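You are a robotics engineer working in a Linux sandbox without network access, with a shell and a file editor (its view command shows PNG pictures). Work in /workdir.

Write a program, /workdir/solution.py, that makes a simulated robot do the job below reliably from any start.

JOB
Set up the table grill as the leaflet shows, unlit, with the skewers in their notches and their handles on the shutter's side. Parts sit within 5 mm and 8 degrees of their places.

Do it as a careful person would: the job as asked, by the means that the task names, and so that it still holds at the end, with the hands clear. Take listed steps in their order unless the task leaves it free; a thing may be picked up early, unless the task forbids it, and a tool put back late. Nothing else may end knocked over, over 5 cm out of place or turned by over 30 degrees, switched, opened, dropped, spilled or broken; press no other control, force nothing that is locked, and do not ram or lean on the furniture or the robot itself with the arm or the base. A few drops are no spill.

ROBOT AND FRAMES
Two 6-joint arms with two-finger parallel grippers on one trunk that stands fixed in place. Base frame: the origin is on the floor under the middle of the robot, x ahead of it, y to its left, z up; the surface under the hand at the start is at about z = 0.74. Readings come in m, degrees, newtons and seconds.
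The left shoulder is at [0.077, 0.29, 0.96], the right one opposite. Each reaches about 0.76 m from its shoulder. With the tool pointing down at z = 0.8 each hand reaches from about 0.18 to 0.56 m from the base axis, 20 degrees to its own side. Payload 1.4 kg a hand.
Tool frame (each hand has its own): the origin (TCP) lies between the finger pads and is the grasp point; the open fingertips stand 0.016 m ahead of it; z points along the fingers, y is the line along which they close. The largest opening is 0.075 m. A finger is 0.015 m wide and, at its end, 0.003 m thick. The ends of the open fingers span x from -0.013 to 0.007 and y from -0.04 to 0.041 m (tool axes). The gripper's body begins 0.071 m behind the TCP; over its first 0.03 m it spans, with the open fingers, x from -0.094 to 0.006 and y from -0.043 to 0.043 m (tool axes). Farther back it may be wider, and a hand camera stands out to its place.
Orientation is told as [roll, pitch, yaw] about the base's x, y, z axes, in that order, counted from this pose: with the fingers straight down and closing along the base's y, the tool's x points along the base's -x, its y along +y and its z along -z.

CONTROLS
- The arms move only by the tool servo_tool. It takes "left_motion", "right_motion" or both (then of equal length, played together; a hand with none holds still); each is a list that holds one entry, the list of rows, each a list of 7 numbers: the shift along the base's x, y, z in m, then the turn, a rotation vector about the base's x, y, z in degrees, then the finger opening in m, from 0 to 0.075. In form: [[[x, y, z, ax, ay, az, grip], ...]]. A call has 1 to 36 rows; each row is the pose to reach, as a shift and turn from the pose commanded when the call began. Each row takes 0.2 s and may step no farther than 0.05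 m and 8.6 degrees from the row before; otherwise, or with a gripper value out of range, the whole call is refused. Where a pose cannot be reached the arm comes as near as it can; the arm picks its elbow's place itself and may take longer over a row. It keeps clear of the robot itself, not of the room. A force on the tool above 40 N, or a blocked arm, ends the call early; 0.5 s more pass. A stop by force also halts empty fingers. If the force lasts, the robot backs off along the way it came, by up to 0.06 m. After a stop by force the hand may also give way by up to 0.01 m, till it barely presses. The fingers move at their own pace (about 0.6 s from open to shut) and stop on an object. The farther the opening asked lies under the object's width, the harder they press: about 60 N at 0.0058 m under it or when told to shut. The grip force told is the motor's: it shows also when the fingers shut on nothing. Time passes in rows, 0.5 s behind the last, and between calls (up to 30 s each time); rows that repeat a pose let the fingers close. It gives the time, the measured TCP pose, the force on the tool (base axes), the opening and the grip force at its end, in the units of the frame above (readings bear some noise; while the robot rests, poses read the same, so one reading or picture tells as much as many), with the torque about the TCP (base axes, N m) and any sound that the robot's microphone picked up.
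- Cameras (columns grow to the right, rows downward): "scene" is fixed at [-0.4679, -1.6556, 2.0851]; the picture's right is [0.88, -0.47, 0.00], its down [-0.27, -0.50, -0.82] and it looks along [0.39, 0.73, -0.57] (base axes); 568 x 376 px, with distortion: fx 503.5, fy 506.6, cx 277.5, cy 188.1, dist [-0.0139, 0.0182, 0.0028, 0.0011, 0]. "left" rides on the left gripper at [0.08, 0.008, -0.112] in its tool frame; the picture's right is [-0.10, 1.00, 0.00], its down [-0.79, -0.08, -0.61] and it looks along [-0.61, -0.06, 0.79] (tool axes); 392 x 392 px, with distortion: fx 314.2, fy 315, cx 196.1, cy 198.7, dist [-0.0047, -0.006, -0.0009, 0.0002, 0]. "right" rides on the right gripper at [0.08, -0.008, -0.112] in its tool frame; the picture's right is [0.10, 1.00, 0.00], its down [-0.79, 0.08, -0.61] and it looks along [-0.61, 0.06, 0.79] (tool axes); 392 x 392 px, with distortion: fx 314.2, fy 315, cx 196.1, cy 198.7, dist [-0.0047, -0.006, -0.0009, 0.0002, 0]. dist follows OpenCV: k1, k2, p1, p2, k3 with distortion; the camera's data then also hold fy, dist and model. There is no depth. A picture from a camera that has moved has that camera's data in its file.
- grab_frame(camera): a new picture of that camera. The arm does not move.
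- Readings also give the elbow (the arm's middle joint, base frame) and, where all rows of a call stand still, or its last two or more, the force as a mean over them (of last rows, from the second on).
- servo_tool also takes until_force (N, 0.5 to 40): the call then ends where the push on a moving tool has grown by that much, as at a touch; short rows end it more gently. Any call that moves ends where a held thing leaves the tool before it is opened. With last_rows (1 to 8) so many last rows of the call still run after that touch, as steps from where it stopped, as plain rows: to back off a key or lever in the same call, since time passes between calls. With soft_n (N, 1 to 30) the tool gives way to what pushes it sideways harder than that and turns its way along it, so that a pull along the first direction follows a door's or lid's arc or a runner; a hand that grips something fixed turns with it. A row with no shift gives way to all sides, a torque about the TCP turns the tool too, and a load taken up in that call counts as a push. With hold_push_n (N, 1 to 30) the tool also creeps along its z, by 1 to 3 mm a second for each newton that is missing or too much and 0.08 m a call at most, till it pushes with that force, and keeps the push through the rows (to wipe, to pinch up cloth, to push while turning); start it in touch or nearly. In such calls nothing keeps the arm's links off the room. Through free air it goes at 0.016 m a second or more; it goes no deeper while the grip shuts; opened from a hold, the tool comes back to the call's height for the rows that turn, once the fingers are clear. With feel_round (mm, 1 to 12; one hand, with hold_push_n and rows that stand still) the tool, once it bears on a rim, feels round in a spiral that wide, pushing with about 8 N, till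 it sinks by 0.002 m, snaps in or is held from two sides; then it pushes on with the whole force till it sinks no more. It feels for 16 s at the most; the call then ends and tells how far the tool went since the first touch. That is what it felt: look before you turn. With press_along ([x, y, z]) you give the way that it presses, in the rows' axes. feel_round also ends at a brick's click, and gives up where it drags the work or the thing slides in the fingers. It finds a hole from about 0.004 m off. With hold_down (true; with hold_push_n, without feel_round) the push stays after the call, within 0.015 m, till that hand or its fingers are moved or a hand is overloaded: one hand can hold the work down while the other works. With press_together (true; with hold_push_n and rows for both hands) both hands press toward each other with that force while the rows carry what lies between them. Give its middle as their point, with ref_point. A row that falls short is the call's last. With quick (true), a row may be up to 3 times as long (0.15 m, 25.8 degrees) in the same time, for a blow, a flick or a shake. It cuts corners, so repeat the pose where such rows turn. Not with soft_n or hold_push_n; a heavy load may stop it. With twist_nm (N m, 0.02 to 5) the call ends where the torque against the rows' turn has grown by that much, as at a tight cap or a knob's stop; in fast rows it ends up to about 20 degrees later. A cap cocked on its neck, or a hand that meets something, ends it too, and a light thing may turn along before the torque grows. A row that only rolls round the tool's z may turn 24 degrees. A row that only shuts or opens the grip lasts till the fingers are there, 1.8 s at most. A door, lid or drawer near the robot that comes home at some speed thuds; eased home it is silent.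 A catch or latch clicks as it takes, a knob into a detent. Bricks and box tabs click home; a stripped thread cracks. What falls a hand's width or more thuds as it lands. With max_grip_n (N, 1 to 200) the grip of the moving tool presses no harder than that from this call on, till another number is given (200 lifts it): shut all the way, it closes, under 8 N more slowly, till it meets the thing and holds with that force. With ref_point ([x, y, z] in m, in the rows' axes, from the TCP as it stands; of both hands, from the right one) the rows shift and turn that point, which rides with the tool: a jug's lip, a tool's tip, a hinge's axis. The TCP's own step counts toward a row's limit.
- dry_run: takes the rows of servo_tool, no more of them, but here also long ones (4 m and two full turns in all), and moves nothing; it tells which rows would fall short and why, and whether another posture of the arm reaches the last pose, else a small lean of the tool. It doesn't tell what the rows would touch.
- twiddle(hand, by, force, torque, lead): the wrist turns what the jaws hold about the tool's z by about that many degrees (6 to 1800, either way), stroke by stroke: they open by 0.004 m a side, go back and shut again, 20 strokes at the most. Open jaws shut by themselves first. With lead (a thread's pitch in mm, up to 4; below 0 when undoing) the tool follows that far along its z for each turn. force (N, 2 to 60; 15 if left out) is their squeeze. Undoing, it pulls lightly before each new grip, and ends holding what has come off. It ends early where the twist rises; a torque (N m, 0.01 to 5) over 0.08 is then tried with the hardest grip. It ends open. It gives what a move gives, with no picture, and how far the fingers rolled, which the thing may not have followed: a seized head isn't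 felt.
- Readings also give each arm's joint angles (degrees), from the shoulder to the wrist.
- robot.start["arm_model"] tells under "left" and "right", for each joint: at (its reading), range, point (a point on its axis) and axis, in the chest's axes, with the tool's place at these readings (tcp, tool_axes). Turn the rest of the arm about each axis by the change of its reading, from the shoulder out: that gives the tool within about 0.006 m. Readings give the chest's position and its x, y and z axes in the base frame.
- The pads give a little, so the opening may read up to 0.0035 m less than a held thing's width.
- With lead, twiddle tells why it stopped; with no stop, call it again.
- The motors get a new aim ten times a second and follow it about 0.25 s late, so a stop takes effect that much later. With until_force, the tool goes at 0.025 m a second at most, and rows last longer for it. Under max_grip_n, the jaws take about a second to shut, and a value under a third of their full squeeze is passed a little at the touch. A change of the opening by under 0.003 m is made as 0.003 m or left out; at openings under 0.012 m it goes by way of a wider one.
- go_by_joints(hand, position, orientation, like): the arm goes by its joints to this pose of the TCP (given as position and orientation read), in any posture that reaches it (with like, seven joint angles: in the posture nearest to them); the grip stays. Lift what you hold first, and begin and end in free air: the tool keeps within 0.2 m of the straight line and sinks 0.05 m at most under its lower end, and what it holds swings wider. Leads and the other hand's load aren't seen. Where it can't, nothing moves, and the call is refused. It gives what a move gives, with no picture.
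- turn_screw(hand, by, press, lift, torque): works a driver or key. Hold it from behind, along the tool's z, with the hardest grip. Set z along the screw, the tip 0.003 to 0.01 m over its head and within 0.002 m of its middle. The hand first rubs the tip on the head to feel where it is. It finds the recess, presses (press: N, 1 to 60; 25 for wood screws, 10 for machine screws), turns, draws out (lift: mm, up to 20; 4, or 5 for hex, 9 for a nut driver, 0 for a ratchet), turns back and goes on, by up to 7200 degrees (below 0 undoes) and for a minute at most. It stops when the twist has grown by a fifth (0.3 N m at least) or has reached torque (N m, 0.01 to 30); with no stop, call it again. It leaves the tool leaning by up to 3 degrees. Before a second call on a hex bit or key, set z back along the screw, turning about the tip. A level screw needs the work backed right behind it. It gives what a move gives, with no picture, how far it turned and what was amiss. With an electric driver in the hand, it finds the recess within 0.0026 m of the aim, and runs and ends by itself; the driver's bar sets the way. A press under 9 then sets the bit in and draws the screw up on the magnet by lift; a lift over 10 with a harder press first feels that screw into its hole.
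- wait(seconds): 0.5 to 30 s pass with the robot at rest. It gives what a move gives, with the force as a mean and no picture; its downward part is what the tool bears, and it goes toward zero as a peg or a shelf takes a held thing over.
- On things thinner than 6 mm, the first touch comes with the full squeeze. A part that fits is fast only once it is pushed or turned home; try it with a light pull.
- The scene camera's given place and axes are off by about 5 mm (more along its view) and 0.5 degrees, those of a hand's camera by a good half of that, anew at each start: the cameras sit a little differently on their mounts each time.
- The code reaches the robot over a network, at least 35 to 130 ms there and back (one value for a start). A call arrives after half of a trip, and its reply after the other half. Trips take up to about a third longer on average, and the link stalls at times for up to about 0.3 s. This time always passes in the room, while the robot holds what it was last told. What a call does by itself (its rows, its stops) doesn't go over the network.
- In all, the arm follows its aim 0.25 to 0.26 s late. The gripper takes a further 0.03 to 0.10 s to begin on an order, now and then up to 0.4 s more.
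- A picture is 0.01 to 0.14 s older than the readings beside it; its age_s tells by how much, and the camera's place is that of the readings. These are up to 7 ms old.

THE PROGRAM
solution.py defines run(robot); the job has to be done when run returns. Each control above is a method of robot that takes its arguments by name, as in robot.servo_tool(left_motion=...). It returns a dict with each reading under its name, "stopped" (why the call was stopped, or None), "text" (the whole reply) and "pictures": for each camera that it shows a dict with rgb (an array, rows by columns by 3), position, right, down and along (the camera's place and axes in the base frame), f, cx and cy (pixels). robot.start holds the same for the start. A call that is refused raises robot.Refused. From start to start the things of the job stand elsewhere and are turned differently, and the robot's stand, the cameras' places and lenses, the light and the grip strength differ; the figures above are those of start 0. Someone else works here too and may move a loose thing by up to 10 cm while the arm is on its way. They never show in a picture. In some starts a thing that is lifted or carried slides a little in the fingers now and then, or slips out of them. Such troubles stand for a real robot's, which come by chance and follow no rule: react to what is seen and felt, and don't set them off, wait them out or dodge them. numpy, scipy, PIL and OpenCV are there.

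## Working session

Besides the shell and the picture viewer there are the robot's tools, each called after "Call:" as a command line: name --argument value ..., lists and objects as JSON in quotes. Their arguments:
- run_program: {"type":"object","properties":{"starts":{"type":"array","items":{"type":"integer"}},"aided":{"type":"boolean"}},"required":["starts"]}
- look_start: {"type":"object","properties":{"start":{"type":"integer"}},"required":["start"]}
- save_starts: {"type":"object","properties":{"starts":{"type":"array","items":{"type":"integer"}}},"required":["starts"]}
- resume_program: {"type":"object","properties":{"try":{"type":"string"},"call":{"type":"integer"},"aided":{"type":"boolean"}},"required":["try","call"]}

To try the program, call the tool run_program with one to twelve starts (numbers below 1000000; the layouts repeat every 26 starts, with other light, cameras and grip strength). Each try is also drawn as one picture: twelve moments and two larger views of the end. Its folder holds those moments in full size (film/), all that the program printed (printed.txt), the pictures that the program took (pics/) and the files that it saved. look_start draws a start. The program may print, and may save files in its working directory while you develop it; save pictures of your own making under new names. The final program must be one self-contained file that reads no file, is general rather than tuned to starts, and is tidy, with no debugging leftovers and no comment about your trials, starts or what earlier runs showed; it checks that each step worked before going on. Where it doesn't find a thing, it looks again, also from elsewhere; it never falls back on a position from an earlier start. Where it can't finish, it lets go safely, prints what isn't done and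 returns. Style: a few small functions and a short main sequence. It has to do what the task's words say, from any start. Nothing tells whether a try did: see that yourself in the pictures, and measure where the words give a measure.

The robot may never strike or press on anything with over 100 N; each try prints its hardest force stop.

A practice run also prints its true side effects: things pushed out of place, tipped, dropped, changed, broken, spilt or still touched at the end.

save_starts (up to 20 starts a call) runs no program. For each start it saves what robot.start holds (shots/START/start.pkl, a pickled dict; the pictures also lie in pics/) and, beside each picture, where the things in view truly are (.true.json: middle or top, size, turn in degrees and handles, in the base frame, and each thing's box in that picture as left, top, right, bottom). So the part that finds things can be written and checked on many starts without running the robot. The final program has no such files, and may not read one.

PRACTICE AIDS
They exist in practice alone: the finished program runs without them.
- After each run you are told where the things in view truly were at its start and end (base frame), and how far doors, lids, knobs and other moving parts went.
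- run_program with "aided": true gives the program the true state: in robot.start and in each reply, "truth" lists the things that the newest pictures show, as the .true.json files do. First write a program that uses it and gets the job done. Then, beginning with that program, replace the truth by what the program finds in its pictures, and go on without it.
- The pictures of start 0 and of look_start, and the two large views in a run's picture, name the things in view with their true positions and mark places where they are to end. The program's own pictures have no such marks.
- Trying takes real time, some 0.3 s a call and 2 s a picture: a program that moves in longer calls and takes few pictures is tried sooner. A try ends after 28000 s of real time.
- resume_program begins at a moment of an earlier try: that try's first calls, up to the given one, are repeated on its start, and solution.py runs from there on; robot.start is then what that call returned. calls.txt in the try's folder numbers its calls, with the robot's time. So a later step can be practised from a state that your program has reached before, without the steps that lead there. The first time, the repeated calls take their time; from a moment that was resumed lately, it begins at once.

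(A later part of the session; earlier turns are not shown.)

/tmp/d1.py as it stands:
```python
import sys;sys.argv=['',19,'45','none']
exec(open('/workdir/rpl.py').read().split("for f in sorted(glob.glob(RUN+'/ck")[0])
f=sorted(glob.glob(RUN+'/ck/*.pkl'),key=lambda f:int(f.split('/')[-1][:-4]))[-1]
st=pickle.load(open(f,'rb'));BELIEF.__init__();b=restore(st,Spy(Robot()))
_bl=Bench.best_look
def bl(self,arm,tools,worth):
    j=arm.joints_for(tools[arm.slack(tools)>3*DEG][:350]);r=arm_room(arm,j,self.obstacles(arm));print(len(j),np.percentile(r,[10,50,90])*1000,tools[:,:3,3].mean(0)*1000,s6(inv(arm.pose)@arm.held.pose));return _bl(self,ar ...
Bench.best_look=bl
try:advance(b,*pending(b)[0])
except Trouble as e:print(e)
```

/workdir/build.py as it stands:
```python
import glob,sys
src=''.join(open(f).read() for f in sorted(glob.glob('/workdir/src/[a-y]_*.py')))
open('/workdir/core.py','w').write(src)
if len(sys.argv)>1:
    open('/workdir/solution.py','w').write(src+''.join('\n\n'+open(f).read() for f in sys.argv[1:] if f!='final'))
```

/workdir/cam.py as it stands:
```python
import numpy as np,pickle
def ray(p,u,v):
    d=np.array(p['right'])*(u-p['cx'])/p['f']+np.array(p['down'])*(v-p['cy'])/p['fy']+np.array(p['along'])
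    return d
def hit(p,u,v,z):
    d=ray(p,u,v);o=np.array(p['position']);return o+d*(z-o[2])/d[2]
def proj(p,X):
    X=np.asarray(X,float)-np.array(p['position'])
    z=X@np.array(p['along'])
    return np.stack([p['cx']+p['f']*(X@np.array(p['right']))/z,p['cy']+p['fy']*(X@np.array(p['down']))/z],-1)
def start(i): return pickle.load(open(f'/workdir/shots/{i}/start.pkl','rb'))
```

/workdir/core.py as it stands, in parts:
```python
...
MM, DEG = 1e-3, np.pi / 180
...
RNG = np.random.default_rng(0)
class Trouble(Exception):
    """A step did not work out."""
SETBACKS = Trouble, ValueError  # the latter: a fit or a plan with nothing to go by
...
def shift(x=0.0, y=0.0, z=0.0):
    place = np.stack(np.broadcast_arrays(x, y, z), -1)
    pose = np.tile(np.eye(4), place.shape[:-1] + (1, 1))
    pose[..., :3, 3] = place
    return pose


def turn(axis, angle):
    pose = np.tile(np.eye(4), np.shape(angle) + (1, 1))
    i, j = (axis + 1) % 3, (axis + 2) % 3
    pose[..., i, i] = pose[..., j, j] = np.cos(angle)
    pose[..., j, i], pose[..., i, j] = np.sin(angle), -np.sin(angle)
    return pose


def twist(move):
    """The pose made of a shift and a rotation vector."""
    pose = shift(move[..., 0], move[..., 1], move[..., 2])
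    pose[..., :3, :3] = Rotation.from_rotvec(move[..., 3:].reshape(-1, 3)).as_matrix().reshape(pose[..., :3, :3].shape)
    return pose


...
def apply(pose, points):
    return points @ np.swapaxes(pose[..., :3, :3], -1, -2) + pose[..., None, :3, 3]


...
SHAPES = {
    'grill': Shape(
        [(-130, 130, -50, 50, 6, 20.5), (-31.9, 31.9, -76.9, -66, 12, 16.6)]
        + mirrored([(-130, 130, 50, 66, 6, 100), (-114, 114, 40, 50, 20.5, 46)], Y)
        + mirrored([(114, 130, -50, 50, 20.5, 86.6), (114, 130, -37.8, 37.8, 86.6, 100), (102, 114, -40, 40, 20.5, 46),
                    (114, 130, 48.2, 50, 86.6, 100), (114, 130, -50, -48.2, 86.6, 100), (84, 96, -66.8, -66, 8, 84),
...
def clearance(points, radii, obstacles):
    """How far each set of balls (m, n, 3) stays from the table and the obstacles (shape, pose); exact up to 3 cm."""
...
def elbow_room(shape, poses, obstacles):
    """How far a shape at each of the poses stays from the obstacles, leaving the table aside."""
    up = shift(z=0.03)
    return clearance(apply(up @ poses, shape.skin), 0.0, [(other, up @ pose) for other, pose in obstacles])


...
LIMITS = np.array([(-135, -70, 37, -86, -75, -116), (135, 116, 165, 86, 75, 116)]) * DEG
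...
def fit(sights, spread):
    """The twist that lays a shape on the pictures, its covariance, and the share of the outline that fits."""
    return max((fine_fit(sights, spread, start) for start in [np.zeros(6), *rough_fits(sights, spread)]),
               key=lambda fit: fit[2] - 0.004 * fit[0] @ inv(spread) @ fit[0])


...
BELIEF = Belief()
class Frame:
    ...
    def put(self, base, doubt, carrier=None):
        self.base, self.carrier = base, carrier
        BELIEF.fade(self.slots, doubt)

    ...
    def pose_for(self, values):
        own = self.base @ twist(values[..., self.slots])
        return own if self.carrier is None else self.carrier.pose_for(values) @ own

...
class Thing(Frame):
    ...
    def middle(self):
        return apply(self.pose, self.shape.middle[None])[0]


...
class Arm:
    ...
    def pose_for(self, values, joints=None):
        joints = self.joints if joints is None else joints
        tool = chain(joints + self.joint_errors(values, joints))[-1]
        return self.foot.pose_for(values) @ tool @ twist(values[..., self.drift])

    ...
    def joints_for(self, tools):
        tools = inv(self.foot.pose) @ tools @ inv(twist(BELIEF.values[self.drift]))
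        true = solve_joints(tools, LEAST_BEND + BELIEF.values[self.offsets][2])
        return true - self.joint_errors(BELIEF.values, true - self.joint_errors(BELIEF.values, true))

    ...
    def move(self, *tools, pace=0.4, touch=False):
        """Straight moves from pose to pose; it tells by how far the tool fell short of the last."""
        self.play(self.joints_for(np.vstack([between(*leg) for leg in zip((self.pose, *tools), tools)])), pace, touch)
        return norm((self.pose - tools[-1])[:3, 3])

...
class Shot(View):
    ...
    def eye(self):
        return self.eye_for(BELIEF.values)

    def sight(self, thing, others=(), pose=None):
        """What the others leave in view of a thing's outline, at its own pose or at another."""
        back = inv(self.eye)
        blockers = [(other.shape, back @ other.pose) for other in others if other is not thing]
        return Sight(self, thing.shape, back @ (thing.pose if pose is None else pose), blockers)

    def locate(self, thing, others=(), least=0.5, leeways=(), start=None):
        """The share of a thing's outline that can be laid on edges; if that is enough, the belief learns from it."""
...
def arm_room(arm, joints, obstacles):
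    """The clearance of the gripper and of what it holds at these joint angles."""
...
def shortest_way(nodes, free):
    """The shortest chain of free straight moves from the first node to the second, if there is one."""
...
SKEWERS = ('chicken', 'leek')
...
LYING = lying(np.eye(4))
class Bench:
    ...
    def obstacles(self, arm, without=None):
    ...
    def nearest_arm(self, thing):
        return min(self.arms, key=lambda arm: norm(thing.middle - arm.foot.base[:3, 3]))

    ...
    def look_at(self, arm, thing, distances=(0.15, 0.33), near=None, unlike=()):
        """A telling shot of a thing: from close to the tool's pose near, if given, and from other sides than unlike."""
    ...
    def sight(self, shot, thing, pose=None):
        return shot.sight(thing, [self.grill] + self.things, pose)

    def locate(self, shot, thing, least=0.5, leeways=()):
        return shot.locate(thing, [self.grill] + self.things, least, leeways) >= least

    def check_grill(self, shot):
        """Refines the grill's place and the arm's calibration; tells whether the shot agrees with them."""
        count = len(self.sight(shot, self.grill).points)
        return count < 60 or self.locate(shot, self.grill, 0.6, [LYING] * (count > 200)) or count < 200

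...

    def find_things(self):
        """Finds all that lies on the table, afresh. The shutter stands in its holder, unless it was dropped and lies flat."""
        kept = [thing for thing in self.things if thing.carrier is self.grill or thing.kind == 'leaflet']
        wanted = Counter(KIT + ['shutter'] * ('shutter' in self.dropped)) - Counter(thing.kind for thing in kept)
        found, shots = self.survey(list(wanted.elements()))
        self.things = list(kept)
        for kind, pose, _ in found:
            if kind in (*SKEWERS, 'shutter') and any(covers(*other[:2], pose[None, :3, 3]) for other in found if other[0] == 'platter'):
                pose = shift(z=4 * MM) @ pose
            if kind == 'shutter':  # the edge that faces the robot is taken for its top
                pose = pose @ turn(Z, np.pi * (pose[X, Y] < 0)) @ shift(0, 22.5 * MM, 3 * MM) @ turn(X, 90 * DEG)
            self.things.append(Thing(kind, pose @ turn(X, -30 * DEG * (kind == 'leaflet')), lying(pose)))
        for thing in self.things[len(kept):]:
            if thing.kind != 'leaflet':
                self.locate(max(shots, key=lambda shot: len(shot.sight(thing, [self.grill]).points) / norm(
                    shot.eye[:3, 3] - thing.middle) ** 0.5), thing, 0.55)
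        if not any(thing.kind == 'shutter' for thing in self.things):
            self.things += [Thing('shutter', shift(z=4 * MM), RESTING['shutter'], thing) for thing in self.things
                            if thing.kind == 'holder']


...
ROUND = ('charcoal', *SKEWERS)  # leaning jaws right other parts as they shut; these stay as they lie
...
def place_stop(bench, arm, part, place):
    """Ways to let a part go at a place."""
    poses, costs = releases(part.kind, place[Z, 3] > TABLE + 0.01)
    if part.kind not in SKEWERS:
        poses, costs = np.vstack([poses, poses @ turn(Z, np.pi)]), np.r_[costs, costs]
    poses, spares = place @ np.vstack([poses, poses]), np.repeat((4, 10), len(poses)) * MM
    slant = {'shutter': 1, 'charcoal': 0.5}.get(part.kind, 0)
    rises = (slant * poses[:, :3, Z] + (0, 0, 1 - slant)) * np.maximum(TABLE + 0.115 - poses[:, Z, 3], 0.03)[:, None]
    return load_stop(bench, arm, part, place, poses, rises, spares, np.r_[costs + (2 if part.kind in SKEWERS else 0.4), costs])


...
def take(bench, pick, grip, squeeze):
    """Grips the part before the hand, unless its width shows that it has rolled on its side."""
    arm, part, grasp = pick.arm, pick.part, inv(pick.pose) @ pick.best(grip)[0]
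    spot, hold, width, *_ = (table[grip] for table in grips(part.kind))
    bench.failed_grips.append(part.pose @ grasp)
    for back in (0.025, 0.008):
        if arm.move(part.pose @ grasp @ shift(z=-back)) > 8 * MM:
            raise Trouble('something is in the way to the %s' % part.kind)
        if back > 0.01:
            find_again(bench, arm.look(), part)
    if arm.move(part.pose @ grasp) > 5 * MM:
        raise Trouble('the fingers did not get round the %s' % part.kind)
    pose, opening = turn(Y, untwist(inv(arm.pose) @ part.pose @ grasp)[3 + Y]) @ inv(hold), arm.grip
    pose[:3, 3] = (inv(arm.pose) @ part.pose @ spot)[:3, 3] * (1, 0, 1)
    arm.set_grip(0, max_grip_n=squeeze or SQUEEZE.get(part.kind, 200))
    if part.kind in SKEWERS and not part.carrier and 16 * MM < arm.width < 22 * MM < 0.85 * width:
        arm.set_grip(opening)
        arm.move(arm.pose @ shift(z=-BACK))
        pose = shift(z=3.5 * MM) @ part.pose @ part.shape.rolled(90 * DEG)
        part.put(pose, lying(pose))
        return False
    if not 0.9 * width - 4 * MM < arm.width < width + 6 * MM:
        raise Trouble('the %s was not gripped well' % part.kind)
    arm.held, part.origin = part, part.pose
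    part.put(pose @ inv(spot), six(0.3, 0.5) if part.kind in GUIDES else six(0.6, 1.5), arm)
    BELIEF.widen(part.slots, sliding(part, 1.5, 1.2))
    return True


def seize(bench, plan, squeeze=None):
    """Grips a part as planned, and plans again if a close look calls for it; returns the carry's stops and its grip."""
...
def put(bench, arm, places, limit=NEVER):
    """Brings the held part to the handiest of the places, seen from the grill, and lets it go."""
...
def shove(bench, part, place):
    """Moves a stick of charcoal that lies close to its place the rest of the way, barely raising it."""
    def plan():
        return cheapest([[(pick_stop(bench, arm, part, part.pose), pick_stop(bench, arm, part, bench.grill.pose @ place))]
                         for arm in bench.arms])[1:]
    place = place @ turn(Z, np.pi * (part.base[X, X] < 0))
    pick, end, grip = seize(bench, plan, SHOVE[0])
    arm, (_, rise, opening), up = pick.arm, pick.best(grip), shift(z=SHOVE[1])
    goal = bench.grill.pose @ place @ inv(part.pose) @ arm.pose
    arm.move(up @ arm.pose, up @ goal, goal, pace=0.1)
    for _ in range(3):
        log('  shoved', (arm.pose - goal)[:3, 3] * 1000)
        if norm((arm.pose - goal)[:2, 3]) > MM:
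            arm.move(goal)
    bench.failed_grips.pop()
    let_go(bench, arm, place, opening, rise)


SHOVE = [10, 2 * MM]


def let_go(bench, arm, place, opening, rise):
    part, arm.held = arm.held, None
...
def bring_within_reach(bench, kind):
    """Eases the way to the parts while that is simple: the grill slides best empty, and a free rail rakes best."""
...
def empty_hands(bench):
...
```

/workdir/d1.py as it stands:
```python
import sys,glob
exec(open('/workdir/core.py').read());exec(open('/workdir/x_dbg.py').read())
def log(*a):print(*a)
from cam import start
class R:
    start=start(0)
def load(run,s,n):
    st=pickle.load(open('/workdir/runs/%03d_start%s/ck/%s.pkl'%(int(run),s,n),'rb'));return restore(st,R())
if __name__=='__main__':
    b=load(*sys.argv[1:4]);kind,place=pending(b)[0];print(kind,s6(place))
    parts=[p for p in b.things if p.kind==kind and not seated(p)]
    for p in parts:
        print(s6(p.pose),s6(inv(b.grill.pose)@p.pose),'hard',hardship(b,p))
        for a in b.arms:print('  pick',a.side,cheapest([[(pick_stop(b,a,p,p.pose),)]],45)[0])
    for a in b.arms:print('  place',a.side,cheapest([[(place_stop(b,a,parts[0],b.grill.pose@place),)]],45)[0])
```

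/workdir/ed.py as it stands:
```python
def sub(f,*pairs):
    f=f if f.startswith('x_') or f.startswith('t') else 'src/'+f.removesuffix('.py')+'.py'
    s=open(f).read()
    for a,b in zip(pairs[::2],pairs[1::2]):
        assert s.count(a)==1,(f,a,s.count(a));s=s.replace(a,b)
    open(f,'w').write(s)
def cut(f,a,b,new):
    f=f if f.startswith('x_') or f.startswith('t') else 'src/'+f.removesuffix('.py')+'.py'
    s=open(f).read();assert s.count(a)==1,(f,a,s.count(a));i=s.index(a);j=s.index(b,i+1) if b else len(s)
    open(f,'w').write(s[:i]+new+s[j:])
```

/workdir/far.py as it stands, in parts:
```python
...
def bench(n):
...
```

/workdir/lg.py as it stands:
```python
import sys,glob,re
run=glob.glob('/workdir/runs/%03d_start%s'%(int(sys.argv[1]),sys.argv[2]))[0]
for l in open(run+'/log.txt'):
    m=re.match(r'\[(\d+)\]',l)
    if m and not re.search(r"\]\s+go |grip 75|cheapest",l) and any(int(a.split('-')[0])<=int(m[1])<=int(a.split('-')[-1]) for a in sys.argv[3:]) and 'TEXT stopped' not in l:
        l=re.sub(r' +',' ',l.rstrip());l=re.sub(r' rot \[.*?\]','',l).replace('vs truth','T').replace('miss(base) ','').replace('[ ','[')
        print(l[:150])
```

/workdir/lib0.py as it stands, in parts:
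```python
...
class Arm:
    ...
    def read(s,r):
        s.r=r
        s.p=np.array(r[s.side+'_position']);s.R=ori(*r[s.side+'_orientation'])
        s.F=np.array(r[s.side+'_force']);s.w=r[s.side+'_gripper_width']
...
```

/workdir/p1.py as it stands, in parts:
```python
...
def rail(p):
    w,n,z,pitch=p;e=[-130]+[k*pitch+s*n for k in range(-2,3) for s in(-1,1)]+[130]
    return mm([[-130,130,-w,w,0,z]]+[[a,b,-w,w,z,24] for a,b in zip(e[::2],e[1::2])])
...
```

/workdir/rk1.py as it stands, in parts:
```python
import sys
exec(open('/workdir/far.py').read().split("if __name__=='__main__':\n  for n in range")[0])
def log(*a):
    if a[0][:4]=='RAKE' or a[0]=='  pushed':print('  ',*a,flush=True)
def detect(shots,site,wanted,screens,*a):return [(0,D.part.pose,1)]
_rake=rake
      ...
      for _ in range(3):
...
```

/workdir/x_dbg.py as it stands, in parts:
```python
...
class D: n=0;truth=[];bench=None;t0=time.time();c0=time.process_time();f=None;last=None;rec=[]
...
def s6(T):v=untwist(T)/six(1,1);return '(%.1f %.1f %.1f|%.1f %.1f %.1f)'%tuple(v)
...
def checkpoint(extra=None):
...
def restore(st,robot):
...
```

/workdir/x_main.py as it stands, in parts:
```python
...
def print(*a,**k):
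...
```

```bash
cd /workdir; grep -n "FAILED\|RAKE\|pushed\|CHECKPOINT\|barred\|after\|PLACED" runs/026_start153/log.txt | cut -c1-170 | head -90
```

```text
56:[42] CHECKPOINT 15 cpu 23 wall 104
73:[42] barred 0 strain 36
95:[42]   after (-11.0 -19.1 0.0|0.0 -0.0 16.4) 112.0 136.0 12
143:[57] barred 0 strain 14
184:[81] PLACED shutter (-0.5 1.1 0.1|0.1 -0.1 -0.1) True
185:[81] CHECKPOINT 14 cpu 58 wall 261
186:[81] barred 0 strain 14
261:[127] PLACED pan (1.8 0.9 -0.5|-0.0 -0.1 179.9) True
262:[127] CHECKPOINT 13 cpu 70 wall 380
265:[127] barred 0 strain 14
312:[156] PLACED grate (-1.6 0.7 0.0|-0.1 0.1 -179.7) True
313:[156] CHECKPOINT 12 cpu 78 wall 456
316:[156] barred 0 strain 14
360:[185] PLACED grate (-1.1 -0.2 -0.2|0.2 0.1 179.5) True
361:[185] CHECKPOINT 11 cpu 85 wall 523
366:[185] barred 0 strain 14
418:[216] PLACED charcoal (0.8 1.7 -0.0|0.0 -0.0 177.7) True
419:[216] CHECKPOINT 10 cpu 110 wall 628
422:[216] barred 0 strain 14
471:[246] PLACED charcoal (-3.2 0.7 -0.0|0.0 -0.0 179.4) True
472:[246] CHECKPOINT 9 cpu 133 wall 721
475:[246] barred 0 strain 14
510:[270] PLACED charcoal (-0.0 -0.0 0.0|0.0 0.0 180.0) False
511:[270] CHECKPOINT 9 cpu 158 wall 811
516:[270] barred 0 strain 14
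566:[302] PLACED charcoal (0.9 3.4 -0.0|-0.0 0.0 1.7) True
567:[302] CHECKPOINT 8 cpu 175 wall 892
570:[302] barred 0 strain 14
580:[302] RAKE goals (707.9 -66.5 740.1|0.0 -0.0 37.0) (712.9 -83.7 740.1|0.0 -0.0 28.3) (696.8 -78.5 740.1|0.0 -0.0 25.1)
593:[311] RAKE charcoal (755.2 14.8 740.1|-0.0 -0.0 69.3) left 0.03125 2.0408163 (-24.0 0.0 28.1|179.8 -0.0 7.9)
596:[311] FAILED no free way for the left arm
659:[363] CHECKPOINT 8 cpu 296 wall 1261
660:[363] barred 0 strain 14
670:[363] RAKE goals (731.1 -93.1 740.1|-0.0 -0.0 47.6) (731.0 -99.9 740.1|-0.0 -0.0 7.0) (709.9 -86.8 740.1|-0.0 -0.0 39.7)
671:[363] RAKE impossible
674:[363] FAILED no way to handle the charcoal
716:[398] CHECKPOINT 8 cpu 325 wall 1371
719:[398] barred 0 strain 14
729:[398] RAKE goals (704.9 -74.4 740.0|-0.0 -0.0 38.7) (692.7 -73.2 740.0|-0.0 -0.0 40.4) (694.9 -79.2 740.0|-0.0 -0.0 23.8)
742:[407] RAKE charcoal (756.2 24.2 740.0|-0.0 -0.0 73.2) left 0.03125 2.0408163 (-24.0 0.0 27.7|179.8 -0.0 7.7)
745:[407] FAILED no free way for the left arm
801:[451] CHECKPOINT 8 cpu 443 wall 1713
804:[451] barred 0 strain 14
815:[451] RAKE goals (709.8 -76.1 740.0|0.0 -0.0 24.4) (740.9 -92.9 740.0|0.0 -0.0 20.1) (748.6 -101.8 740.0|0.0 -0.0 23.2)
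828:[461] RAKE charcoal (758.9 22.6 740.0|-0.0 -0.0 71.9) left 0.03125 2.0408163 (23.9 0.0 29.5|-0.0 -175.1 -0.0)
831:[461] FAILED no free way for the left arm
890:[507] CHECKPOINT 8 cpu 539 wall 2003
893:[507] barred 0 strain 14
896:[507]   after (-22.0 0.0 0.0|0.0 -0.0 -9.0) 47.0 49.0 12
901:[507]   after (-22.0 0.0 0.0|0.0 -0.0 -9.0) 47.0 49.0 12
906:[507]   after (-22.0 0.0 0.0|0.0 -0.0 -9.0) 47.0 49.0 12
918:[507] RAKE goals (704.0 -81.5 740.1|-0.0 -0.0 35.7) (693.3 -80.3 740.1|-0.0 -0.0 28.2) (731.9 -97.5 740.1|0.0 -0.0 2.8)
931:[517] RAKE charcoal (753.8 17.7 740.1|-0.0 -0.0 70.4) left 0.03125 2.1453052 (23.3 0.0 29.4|0.0 -175.0 0.0)
939:[523]   pushed [-12.4 -34.9  -0. ] to (748.8 3.6 740.0|-0.0 -0.0 70.4) rail [-16.3  89.4  41.8]
943:[526]   pushed -> (766.7 12.6 740.1|-0.0 -0.0 53.4) err [ 2.4  6.5 -0.1] tilt 0 rail (19.3 -0.2 30.7|0.1 174.9 2.0)
952:[531]   pushed [ -8.7 -36.   -0. ] to (764.4 3.3 740.1|-0.0 -0.0 34.6) rail [-15.5  96.6  20.7]
956:[534]   pushed -> (794.9 -15.2 740.1|0.0 -0.0 -72.5) err [25.2 29.  -0.2] tilt 0 rail (19.3 -0.3 30.6|-0.1 174.8 2.2)
959:[534] FAILED no way to handle the rail
1020:[583] CHECKPOINT 8 cpu 708 wall 2470
1021:[583] barred 0 strain 24
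1022:[583]   after (0.0 -22.0 0.0|-0.0 -0.0 -0.0) 14 24 14
1026:[587] FAILED the fingers did not get round the wall of the grill
1081:[636] CHECKPOINT 8 cpu 730 wall 2588
1084:[636] barred 0 strain 14
1096:[636] RAKE goals (712.3 -74.4 740.0|-0.0 -0.0 32.2) (704.5 -80.7 740.0|-0.0 -0.0 36.3) (737.2 -98.5 740.0|-0.0 -0.0 20.3)
1109:[646] RAKE charcoal (761.9 5.2 740.0|-0.0 -0.0 24.6) left 0.7256944 3.1429002 (24.2 0.0 29.2|0.0 -165.1 -0.0)
1112:[646] FAILED no free way for the left arm
1179:[698] CHECKPOINT 8 cpu 847 wall 2888
1182:[698] barred 0 strain 14
1193:[698] RAKE goals (705.5 -69.5 740.0|-0.0 -0.0 34.8) (696.3 -69.8 740.0|-0.0 -0.0 37.7) (704.7 -81.3 740.0|-0.0 -0.0 30.1)
1206:[708] RAKE charcoal (760.1 7.5 740.0|-0.0 -0.0 24.2) left 0.69125 4.535534 (23.8 0.0 29.4|-0.0 -175.0 -0.0)
1209:[708] FAILED no free way for the left arm
```

```bash
cd /workdir; cat > /tmp/e1.py <<'EOF'
from ed import *
sub('h_hand','''    for back in (0.025, 0.008):
        if arm.move(part.pose @ grasp @ shift(z=-back)) > 8 * MM:
            raise Trouble('something is in the way to the %s' % part.kind)
        if back > 0.01:''','''    for back in (0.025, 0.019, 0.008):
        if arm.move(part.pose @ grasp @ shift(z=-back)) > 8 * MM:
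            raise Trouble('something is in the way to the %s' % part.kind)
        if back > 0.02:''',
'''    pick, end, grip = seize(bench, plan, SHOVE[0])
    arm, (_, rise, opening), up = pick.arm, pick.best(grip), shift(z=SHOVE[1])''','''    pick, end, grip = seize(bench, plan, 15)
    arm, (_, rise, opening), up = pick.arm, pick.best(grip), shift(z=3 * MM)''',
'''SHOVE = [10, 2 * MM]


''','')
sub('g_grip','''    if part.kind not in SKEWERS:
        poses, costs = np.vstack([poses, poses @ turn(Z, np.pi)])''','''    if part is arm.held and part.kind in ROUND:  # it may have swivelled between the pads
        pitch = np.array((0, -1, 1, -2, 2))[:, None] * 4 * DEG
        poses, costs = np.vstack(shift(z=0.04 * abs(pitch)) @ turn(Y, pitch) @ poses), np.ravel(costs + (pitch / (4 * DEG)) ** 2)
    if part.kind not in SKEWERS:
        poses, costs = np.vstack([poses, poses @ turn(Z, np.pi)])''')
sub('a_geo','''    up = shift(z=0.03)
    return clearance(apply(up @ poses, shape.skin), 0.0, [(other, up @ pose) for other, pose in obstacles])''','''    up = shift(z=0.03)
    return np.concatenate([clearance(apply(up @ some, shape.skin), 0.0, [(other, up @ pose) for other, pose in obstacles])
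                           for some in np.array_split(poses, len(poses) // 500 + 1)])''')
sub('f_bench','''                    shot.eye[:3, 3] - thing.middle) ** 0.5), thing, 0.55)
''','''                    shot.eye[:3, 3] - thing.middle) ** 0.5), thing, 0.55)
            if thing.kind == 'rail':
                self.find_ends(thing)
''','''    def find_things(self):''','''    def find_ends(self, rail):
        """A rail looks alike from notch to notch; it lies where most of it fits a shot of its whole length."""
        shot, poses = self.look_at(self.nearest_arm(rail), rail, (0.3, 0.45)), rail.pose @ shift(np.arange(-5, 6) * 22 * MM)
        self.check_grill(shot)
        sights = [self.sight(shot, rail, pose) for pose in poses]
        moves, _, shares = zip(*(fit([sight], np.diag(LYING ** 2)) for sight in sights))
        best = np.argmax([len(sight.points) * (share - 0.5) for sight, share in zip(sights, shares)])
        log('  ends', best - 5, s6(twist(moves[best])), np.array([len(sight.points) * (share - 0.5) for sight, share in zip(sights, shares)]).round())
        if shares[best] > 0.6 and abs(moves[best][X] + (best - 5) * 22 * MM) > 0.01:
            rail.put(poses[best] @ shift(moves[best][X]), LYING)
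            self.locate(shot, rail)

    def find_things(self):''')
EOF
PYTHONPATH=. python /tmp/e1.py; python build.py; cat far.py; export OMP_NUM_THREADS=1; /usr/bin/time -v python rk1.py 16 2>&1 | grep -v "^\s[A-LN-Z]" | cut -c1-200 | head -40
```

```text
# the cheapest pick of every part, with all loose parts but the fixed ones taken away
import sys
exec(open('/workdir/t16.py').read().split("if __name__")[0])
def bench(n):
    global R
    os.chdir('/workdir');R=Fake(n);BELIEF.__init__();T,leaf=layout(n);b=Bench(Spy(R));os.chdir('/tmp/fake')
    for k,p in T:
        t=Thing(k,p,LYING)
        if k=='grill':b.grill=t
        else:b.things.append(t)
    b.site=b.grill.pose;b.things.append(Thing('leaflet',b.grill.pose@shift(*leaf)@turn(X,-30*DEG),LYING))
    return b
ORDER=['shutter','pan','grate','charcoal','rail','chicken','leek']
if __name__=='__main__':
  for n in range(26):
    b=bench(n);all_=b.things;out=[]
    for part in all_:
        if part.kind not in ORDER:continue
        b.things=[t for t in all_ if t is part or t.kind not in ORDER or (ORDER.index(t.kind)>ORDER.index(part.kind) and part.kind!='chicken')]
        try:c=cheapest([[(pick_stop(b,a,part,part.pose),)] for a in b.arms])[0]
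        except Trouble:c=np.inf
        if c>6:
            m=part.middle;a=min(b.arms,key=lambda a:norm(m-a.foot.base[:3,3]));d=(m-a.foot.base[:3,3])[:2]
            out.append('%s %.1f r%.3f a%d'%(part.kind,c,norm(d),(np.arctan2(part.pose[Y,X],part.pose[X,X])-np.arctan2(d[1],d[0]))/DEG%180))
    print(n,'%.2f'%b.grill.pose[0,3],' | '.join(out),flush=True)
bash: line 454: /usr/bin/time: No such file or directory
```

```bash
cd /workdir; export OMP_NUM_THREADS=1; cat > rk5.py <<'EOF'
import sys,tracemalloc
exec(open('/workdir/far.py').read().split("if __name__=='__main__':\n  for n in range")[0])
def log(*a):
    if a[0][:4]=='RAKE' or a[0]=='  pushed':print('  ',*a,flush=True)
def detect(shots,site,wanted,screens,*a):return [(0,D.part.pose,1)]
_rake=rake
def rake(b,p):D.part=p;_rake(b,p)
def mem(name):
    f=globals()[name]
    def g(*a,**k):
        tracemalloc.reset_peak();t=time.time();r=f(*a,**k);p=tracemalloc.get_traced_memory()[1]/1e6
        if p>150 or time.time()-t>3:print('     ',name,'%.0f MB %.1f s'%(p,time.time()-t),flush=True)
        return r
    globals()[name]=g
for nm in('easy_poses','rake_stop','cheapest','free_spots'):mem(nm)
tracemalloc.start()
for n in map(int,sys.argv[1:]):
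    out=[];b=bench(n);t=time.time()
    for kind,gone in(('charcoal',('pan','grate','shutter')),('rail',('charcoal',))):
      b.things=[t for t in b.things if t.kind not in gone and not(t.kind=='charcoal' and t.middle[0]<.72)]
      for _ in range(3):
        try:bring_within_reach(b,kind);break
        except SETBACKS as e:print(e);empty_hands(b)
    print(n,out,time.time()-t)
EOF
timeout 550 python rk5.py 16 2>&1 | cut -c1-200 | head -50
```

```text
      cheapest 6 MB 5.4 s
      cheapest 6 MB 5.1 s
      cheapest 6 MB 5.5 s
      cheapest 6 MB 5.6 s
      cheapest 6 MB 5.6 s
      cheapest 6 MB 5.3 s
      cheapest 6 MB 4.9 s
      cheapest 6 MB 5.2 s
      cheapest 5 MB 3.1 s
      easy_poses 88 MB 37.2 s
   RAKE goals (729.8 98.9 740.0|0.0 0.0 158.8) (725.5 109.0 740.0|0.0 0.0 145.8) (717.7 108.7 740.0|-0.0 -0.0 -177.6)
      rake_stop 59 MB 6.5 s
      rake_stop 76 MB 5.8 s
      cheapest 89 MB 7.6 s
   RAKE charcoal (751.0 72.0 740.0|0.0 0.0 142.0) left 1.265625 0.20944603 (-29.4 0.0 26.1|-0.0 135.0 0.0)
      rake_stop 87 MB 6.9 s
no free way for the left arm
      cheapest 49 MB 4.8 s
      cheapest 49 MB 4.7 s
      cheapest 6 MB 5.6 s
      cheapest 6 MB 5.5 s
      cheapest 6 MB 3.5 s
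      easy_poses 86 MB 32.2 s
   RAKE goals (733.8 102.5 740.0|0.0 0.0 168.3) (711.1 86.2 740.0|0.0 0.0 147.9) (711.0 93.4 740.0|0.0 0.0 161.3)
      rake_stop 54 MB 7.3 s
      rake_stop 75 MB 6.6 s
      cheapest 85 MB 8.9 s
   RAKE charcoal (751.0 72.0 740.0|0.0 0.0 142.0) left 1.265625 0.8375281 (-29.4 0.0 26.1|-0.0 135.0 0.0)
      rake_stop 91 MB 6.2 s
      rake_stop 91 MB 7.4 s
     pushed [13.53  50.209  0.   ] to (757.5 96.1 740.0|0.0 0.0 171.2) rail [ 82.71  -52.219 -20.791]
      cheapest 46 MB 3.1 s
      rake_stop 88 MB 4.1 s
      rake_stop 88 MB 4.1 s
     pushed [-12.664  50.434   0.   ] to (750.2 125.1 740.0|0.0 0.0 176.8) rail [ 94.416 -25.562 -20.791]
      cheapest 46 MB 3.0 s
      cheapest 47 MB 5.0 s
      cheapest 47 MB 4.9 s
      easy_poses 91 MB 34.6 s
   RAKE goals (757.3 257.1 740.0|0.0 0.0 135.5) (753.6 262.8 740.0|0.0 0.0 136.0) (752.1 257.1 740.0|0.0 0.0 138.6)
      rake_stop 53 MB 5.6 s
      rake_stop 77 MB 5.6 s
      cheapest 86 MB 39.4 s
      cheapest 86 MB 4.7 s
   RAKE leek (784.3 257.3 740.0|0.0 0.0 106.0) left 0.765625 2.6298487 (-27.9 0.0 27.3|-0.0 145.0 0.0)
      rake_stop 77 MB 5.7 s
      rake_stop 77 MB 5.9 s
     pushed [-49.986 -14.333   0.   ] to (774.2 254.4 740.0|0.0 0.0 143.3) rail [ 83.418 -51.08  -20.791]
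      cheapest 48 MB 4.7 s
      cheapest 48 MB 5.0 s
```

```bash
cd /workdir; export OMP_NUM_THREADS=1; cat > rk6.py <<'EOF'
import sys
exec(open('/workdir/far.py').read().split("if __name__=='__main__':\n  for n in range")[0])
def log(*a):
    if a[0][:4]=='RAKE' or a[0]=='  pushed':print('  ',*a,flush=True)
def detect(shots,site,wanted,screens,*a):return [(0,D.part.pose,1)]
_rake=rake
def rake(b,p):D.part=p;_rake(b,p)
_route=route
def route(arm,goal,obstacles):
    try:return _route(arm,goal,obstacles)
    except Trouble:
        ends=np.array([arm.joints,goal]);print('NOWAY',ends/DEG,arm_room(arm,ends,obstacles)*1000)
        for j in ends:
            print([(next((k for k,v in SHAPES.items() if v is o[0]),'?'),round(float(arm_room(arm,j[None],[o])[0]*1000),1)) for o in obstacles if arm_room(arm,j[None],[o])[0]<min(.029,arm_room(arm,j[None],[])[0]-1e-4)],'table',arm_room(arm,j[None],[])*1000)
            t=arm.pose_for(BELIEF.values,j);print('tool',s6(t),'load',s6(t@inv(arm.pose)@arm.held.pose))
        D.fail=getattr(D,'fail',0)+1;D.n=9000+D.fail;checkpoint(goal);raise
for n in map(int,sys.argv[1:]):
    out=[];b=bench(n);t=time.time()
    for kind,gone in(('charcoal',('pan','grate','shutter')),):
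      b.things=[t for t in b.things if t.kind not in gone and not(t.kind=='charcoal' and t.middle[0]<.72)]
      for _ in range(3):
        try:bring_within_reach(b,kind);break
        except SETBACKS as e:print(e);empty_hands(b)
    print(n,out,time.time()-t)
EOF
timeout 550 python rk6.py 16 23 2>&1 | cut -c1-220 | head -50
```

```text
   RAKE goals (729.8 98.9 740.0|0.0 0.0 158.8) (725.5 109.0 740.0|0.0 0.0 145.8) (717.7 108.7 740.0|-0.0 -0.0 -177.6)
   RAKE charcoal (751.0 72.0 740.0|0.0 0.0 142.0) left 1.265625 0.20944603 (-29.4 0.0 26.1|-0.0 135.0 0.0)
NOWAY [[-25.427  30.527 113.738  14.053  40.452  58.5  ]
 [ -9.623  67.494  33.761  48.158  13.037  20.888]] [30.    28.374]
[] table [30.]
tool (394.0 53.4 806.1|102.8 99.3 -42.6) load (393.0 24.0 780.0|-0.0 -0.0 -92.0)
[('charcoal', 28.4)] table [30.]
tool (650.1 177.4 845.0|43.4 141.4 -12.8) load (669.4 164.4 813.3|3.6 11.6 -34.0)
no free way for the left arm
   RAKE goals (733.8 102.5 740.0|0.0 0.0 168.3) (711.1 86.2 740.0|0.0 0.0 147.9) (711.0 93.4 740.0|0.0 0.0 161.3)
   RAKE charcoal (751.0 72.0 740.0|0.0 0.0 142.0) left 1.265625 0.8375281 (-29.4 0.0 26.1|-0.0 135.0 0.0)
     pushed [13.53  50.209  0.   ] to (757.5 96.1 740.0|0.0 0.0 171.2) rail [ 82.71  -52.219 -20.791]
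     pushed [-12.664  50.434   0.   ] to (750.2 125.1 740.0|0.0 0.0 176.8) rail [ 94.416 -25.562 -20.791]
16 ['rai l1.3', 'rai l1.3'] 156.62837052345276
   RAKE goals (722.9 148.5 740.0|0.0 0.0 130.8) (717.7 -73.8 740.0|0.0 0.0 15.5) (693.8 -65.5 740.0|0.0 0.0 27.9)
   RAKE charcoal (763.0 41.0 740.0|0.0 0.0 73.0) right 1.0 3.709321 (28.7 -0.0 26.7|-169.1 0.0 61.6)
     pushed [10.818 35.383  0.   ] to (767.4 55.3 740.0|0.0 0.0 73.0) rail [-56.992 -79.496  20.791]
no way to handle the rail
   RAKE goals (723.1 147.1 740.0|0.0 0.0 130.6) (702.8 154.0 740.0|0.0 0.0 115.8) (733.5 165.3 740.0|0.0 0.0 149.3)
   RAKE charcoal (767.4 55.3 740.0|0.0 0.0 73.0) left 1.4444444 7.190659 (-28.7 0.0 26.7|0.0 140.0 -0.0)
NOWAY [[-24.585  29.986 114.241   5.885  28.96   52.445]
 [-15.327  69.428  34.778  32.209  -7.643  77.867]] [30. 30.]
[] table [30.]
tool (437.8 72.2 806.7|96.2 105.2 -26.5) load (445.5 44.3 780.2|6.6 -5.7 -81.9)
[] table [30.]
tool (726.5 184.6 875.6|100.6 100.3 37.6) load (753.4 177.8 847.9|57.8 -5.5 -67.7)
no free way for the left arm
   RAKE goals (712.3 146.7 740.0|0.0 0.0 117.4) (701.0 144.9 740.0|0.0 0.0 120.3) (717.1 154.0 740.0|0.0 0.0 153.3)
   RAKE charcoal (767.4 55.3 740.0|0.0 0.0 73.0) right 0.125 5.430167 (24.4 -0.0 28.7|0.0 -170.0 -0.0)
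NOWAY [[ 27.996  52.724  69.82   54.669  -9.608 106.261]
 [ 11.619  60.932  63.416   7.392  10.171  91.685]] [30. 30.]
[] table [30.]
tool (462.2 -7.5 808.7|-108.3 -133.6 -9.5) load (457.1 16.4 780.0|0.0 0.0 -78.0)
[] table [30.]
tool (714.3 -151.2 837.2|92.4 101.5 40.6) load (737.9 -133.0 814.0|28.0 -48.8 -82.7)
no free way for the right arm
23 ['rai r1.0', 'rai l1.4', 'rai r0.1'] 331.6523685455322
```

```bash
cd /workdir; python lg.py 26 138 550-560 600-620 675-682 840-850 915-930 | cut -c1-170 | head -70
```

```text
[551] loc l rail 0.84*/0.83 142 moved (0.0 -0.0 -0.0|-0.0 0.0 0.0) T [-3.1 -1.8 0.5] tilt 27
[551] loc l grill 0.95 126 moved (-1.8 0.6 -0.5|0.0 0.0 0.2) T
[553] move [-2.1 -0.5 1.8] F [-0.1 -0.2 -2.1]
[554] move [1.6 -3.1 -4.4] F [5.2 -0.7 -5.2]
[554] pushed [-12. 35. -0.] to (784.1 220.0 740.1|-0.0 -0.1 -113.3) rail [97.6 6.9 -20.7]
[555] move [-0.4 1.6 -0.6] F [-1.5 0.5 -5.9]
[557] loc l chicken 0.60*/0.65 136 moved (0.0 0.0 0.0|0.0 -0.0 0.0) T [-4.2 -24.7 0.2] tilt 0
[557] FAILED the chicken is not where it was
[559] move [3.2 -0.1 -4. ] F [1.1 0.2 -4.6]
[601] loc r grill 0.94 175 moved (0.1 2.6 -1.1|0.2 -0.0 -0.2) T [4.8 -9.1 -0.1]
[603] loc r grill 0.97 91 moved (1.2 -0.4 -1.1|-0.1 -0.1 0.1) T
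[607] loc r grill 0.96 271 moved (0.7 -0.4 0.2|-0.3 -0.1 -0.0) T [4.8 -9.1 -0.1]
[607] loc l platter 0.89 458 moved (-4.0 -1.9 -1.5|-0.2 0.3 -0.1) T
[607] loc r rail 0.82 407 moved (-2.1 -2.2 0.1|-0.5 0.0 0.8) T [0.7 -1.9 0.3] tilt 0
[607] loc l rail 0.84 434 moved (-3.5 -1.4 0.1|-0.3 0.0 -0.9) T [1.2 -0.3 0.3] tilt 0
[607] loc l chicken 0.80 298 moved (-1.0 -1.1 0.1|-0.0 0.0 -0.3) T [-0.7 -0.7 0.4] tilt 0
[607] loc l chicken 0.83 289 moved (-0.5 0.4 -0.0|0.0 -0.0 -0.3) T [-0.2 -2. 0.5] tilt 0
[607] loc l chicken 0.81 271 moved (-1.1 13.3 0.4|0.1 -0.0 5.0) T [-3.4 -4.1 0.2] tilt 0
[607] loc l leek 0.78 321 moved (-3.1 -0.3 -0.0|0.0 0.0 -2.9) T [-3. -2.4 0.5] tilt 0
[607] loc l leek 0.84 247 moved (-1.0 0.5 0.0|0.0 -0.0 -0.2) T [-2. -2.4 0.5] tilt 0
[607] loc l holder 0.93 142 moved (-1.2 -1.0 -0.3|0.3 -0.0 1.2) T
[607] things Counter({'charcoal': 4, 'chicken': 3, 'grate': 2, 'rail': 2, 'leek': 2, 'leaflet': 1, 'pan': 1, 'shutter': 1, 'platter': 1, 'holder': 1})
[607] CHECKPOINT 7 cpu 604 wall 2296
[607] barred 0 strain 10
[607] after (-22.0 -0.0 -0.0|-0.0 -0.0 0.0) 26.0 20.0 16
[607] after (-22.0 -0.0 -0.0|-0.0 -0.0 -0.0) 26.0 20.0 16
[607] after (-19.1 -11.0 0.0|-0.0 -0.0 9.5) 28.0 20.0 18
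[607] RAKE goals (761.2 335.3 740.0|0.0 -0.1 -173.4) (748.1 339.6 740.0|0.0 -0.1 -151.9) (729.2 334.6 740.0|0.0 -0.1 -179.8)
[610] loc l rail 0.82*/0.84 360 moved (0.6 0.8 0.8|0.7 0.0 -0.4) T [1.1 -1.5 0.5] tilt 0
[611] grip 25.0 -> 24.6
[613] loc l rail 0.94 315 moved (0.1 1.3 0.1|-0.5 -0.2 -0.1) T [0.9 -0.7 0.5] tilt 0
[613] loc l rail 0.85*/0.85 221 moved (-0.8 0.7 -0.0|0.5 -0.2 -0.2) T [1.1 -0.4 0.2] tilt 0
[614] move [-0. -0.1 2.3] F [-2.4 1.9 1.3]
[615] loc l rail 0.81*/0.82 308 moved (-0.7 -1.5 -0.4|0.1 0.1 -0.2) T [1. -2. 0.5] tilt 0
[616] move [-0.6 1. 0.7] F [-1.8 2.3 0.2]
[617] move [1.1 -1.4 0.8] F [-2.9 2.9 0.9]
[618] grip 0.0 -> 8.8
[619] move [-4.2 6.2 -9.6] F [-0.3 -0.8 -6. ]
[619] RAKE chicken (788.0 235.5 740.0|-0.0 -0.1 -97.4) left 1.265625 1.7929006 (-28.1 0.0 26.9|0.0 135.0 -0.0)
[619] TROUBLE in go : no free way for the left arm
[619] FAILED no free way for the left arm
[675] loc l rail 0.88*/0.89 320 moved (-0.4 -0.1 0.3|-0.4 -0.1 -0.2) T [0.8 -0.4 0.2] tilt 0
[676] move [-0.5 1.8 2.7] F [-0.7 0.7 1.3]
[677] loc l rail 0.81/0.93* 316 moved (1.3 -3.4 -0.6|-3.6 -0.0 -0.2) T [2.9 -2.5 -0.2] tilt 0
[678] move [2.1 -0.6 0.7] F [-3.2 2.1 0.5]
[679] move [-1. 0.1 -1. ] F [-2.1 1.4 1.5]
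[680] grip 0.0 -> 8.8
[681] move [-6. 4.5 -9. ] F [0.1 0. -4.7]
[681] RAKE chicken (789.1 235.7 740.0|-0.0 -0.1 -96.2) left 0.765625 4.335125 (-28.1 0.0 26.3|0.0 145.0 0.0)
[681] TROUBLE in go : no free way for the left arm
[681] FAILED no free way for the left arm
[841] loc l chicken 0.88*/0.93 207 moved (0.0 1.1 0.6|0.0 -0.2 -0.4) T [1.6 -3.6 0.7] tilt 0
[841] loc l platter 0.88*/0.85 164 moved (-0.3 -1.9 -0.2|-0.6 0.0 -0.2) T [-3.3 -4.9 0.4] tilt 0
[841] loc l chicken 0.84*/0.84 182 moved (0.2 -0.0 -0.1|-0.0 -0.0 0.0) T [0.5 -2.8 0.6] tilt 0
[841] loc l leek 0.90*/0.90 142 moved (-0.4 -0.3 -0.0|-0.0 -0.1 -0.1) T [-0.5 -3.1 0.8] tilt 0
[841] loc l holder 0.96 169 moved (0.1 0.2 -0.1|0.0 -0.2 0.3) T
[842] move [-2.2 1.7 -2.3] F [0. 0.3 -0.1]
[843] loc l chicken 0.80*/0.84 190 moved (-0.9 0.1 -0.4|-0.0 -0.1 0.2) T [2.4 -2.3 0.6] tilt 0
[844] move [1.3 0.5 2.1] F [1.3 -0.5 -0.2]
[845] move [1.1 -0.2 1. ] F [-1.7 1.1 1.1]
[846] grip 0.0 -> 25.5
[847] STOPPED stopped in row 5 (left hand): the held thing left the tool; the commanded pose is now the measured one
[847] TROUBLE in move : stopped in row 5 (left hand): the held thing left the tool; the commanded pose is now the measured one
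[847] FAILED stopped in row 5 (left hand): the held thing left the tool; the commanded pose is now the measured one
[849] grip 8.0 -> 7.9
[850] move [1.6 -0.8 -0.5] F [-3. 2.6 0.1]
[915] move [-0.9 -0.3 -0.3] F [-0.3 0.4 -0.3]
[916] move [1. -0.4 -0.6] F [-0.1 -0.8 0.1]
[917] move [1.7 0.7 3.3] F [1. -0.6 5.6]
[918] loc l chicken 0.74*/0.81/0.82 146 moved (-0.0 -0.0 0.1|0.5 -2.9 -0.0) T [-1. -5.4 -3.5] tilt 12
```

```bash
cd /workdir; export OMP_NUM_THREADS=1; cat > ro2.py <<'EOF'
import sys
exec(open('/workdir/d1.py').read().split("if __name__")[0])
def route2(arm, goal, obstacles,caution,count):
    ends = np.array([arm.joints, goal])
    tools, end_room = arm.pose_for(BELIEF.values, ends), arm_room(arm, ends, obstacles)
    exits = arm.joints_for(np.vstack([shift(z=up) @ tools @ shift(z=-back) for up in (0, 0.03, 0.07, 0.12)
                                      for back in (0, 0.03, 0.07)][1:]))
    def free(joints):
        D.calls+=1
        away = norm(arm.pose_for(BELIEF.values, joints)[:, None, :3, 3] - tools[:, :3, 3], axis=-1)
        need = np.minimum((end_room - 0.3 * end_room.clip(0) - MM + 0.25 * caution * away).min(1), 0.025 * caution)
        return arm_room(arm, joints, obstacles) >= need
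    nodes = ends[0] + RNG.uniform(-0.4, 1.4, (count, 1)).clip(0, 1) * (ends[1] - ends[0])
    nodes += RNG.uniform(0.03, 0.5, (count, 1)) * (RNG.normal(size=(count, 6)) * (0.6, 0.8, 1, 1, 1, 1) - np.eye(6)[1])
    nodes = np.vstack([exits, nodes]).clip(*LIMITS)
    f=free(nodes);D.f0=f
    return shortest_way(np.vstack([ends, nodes[f]]), free)
for n in (9001,9002,9003):
    st=pickle.load(open('/tmp/fake/ck/%d.pkl'%n,'rb'));b=restore(st,R());arm=next(a for a in b.arms if a.held);goal=st['extra']
    ob=b.obstacles(arm)
    print(n,'line',(arm_room(arm,np.linspace(arm.joints,goal,20),ob)*1000).round())
    for count in (40,100,500):
        o=[]
        for k in range(3):
            t=time.time();D.calls=0;w=route2(arm,goal,ob,1,count);o.append((None if w is None else (len(w),round(float(norm(np.diff(np.vstack([arm.joints,w]),axis=0),axis=1).sum()),2)),D.calls,round(time.time()-t,1)))
        print(count,o,D.f0[:22].astype(int),D.f0.mean())
EOF
python ro2.py
```

```text
9001 line [30. 30. 14. 12. -7. -8. -8. -7. -6. -8. -8. -8. -8. -8. -8. -2. 16. 20. 22. 28.]
40 [((3, 2.38), 162, 2.4), ((3, 2.12), 111, 1.9), ((3, 2.16), 107, 2.0)] [1 1 1 1 1 1 1 1 1 1 1 1 1 1 1 1 1 1 1 1 1 1] 0.7580645161290323
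100 [((3, 2.18), 106, 1.9), ((3, 2.09), 135, 2.4), ((2, 2.22), 124, 2.4)] [1 1 1 1 1 1 1 1 1 1 1 1 1 1 1 1 1 1 1 1 1 1] 0.7868852459016393
500 [(None, 359, 6.1), (None, 371, 5.5), (None, 364, 6.0)] [1 1 1 1 1 1 1 1 1 1 1 1 1 1 1 1 1 1 1 1 1 1] 0.6666666666666666Traceback (most recent call last):
  File "/workdir/ro2.py", line 20, in <module>
    ob=b.obstacles(arm)
  File "<string>", line 966, in obstacles
  File "<string>", line 633, in pose_for
  File "<string>", line 629, in joint_errors
ValueError: operands could not be broadcast together with shapes (0,) (3,) 
```

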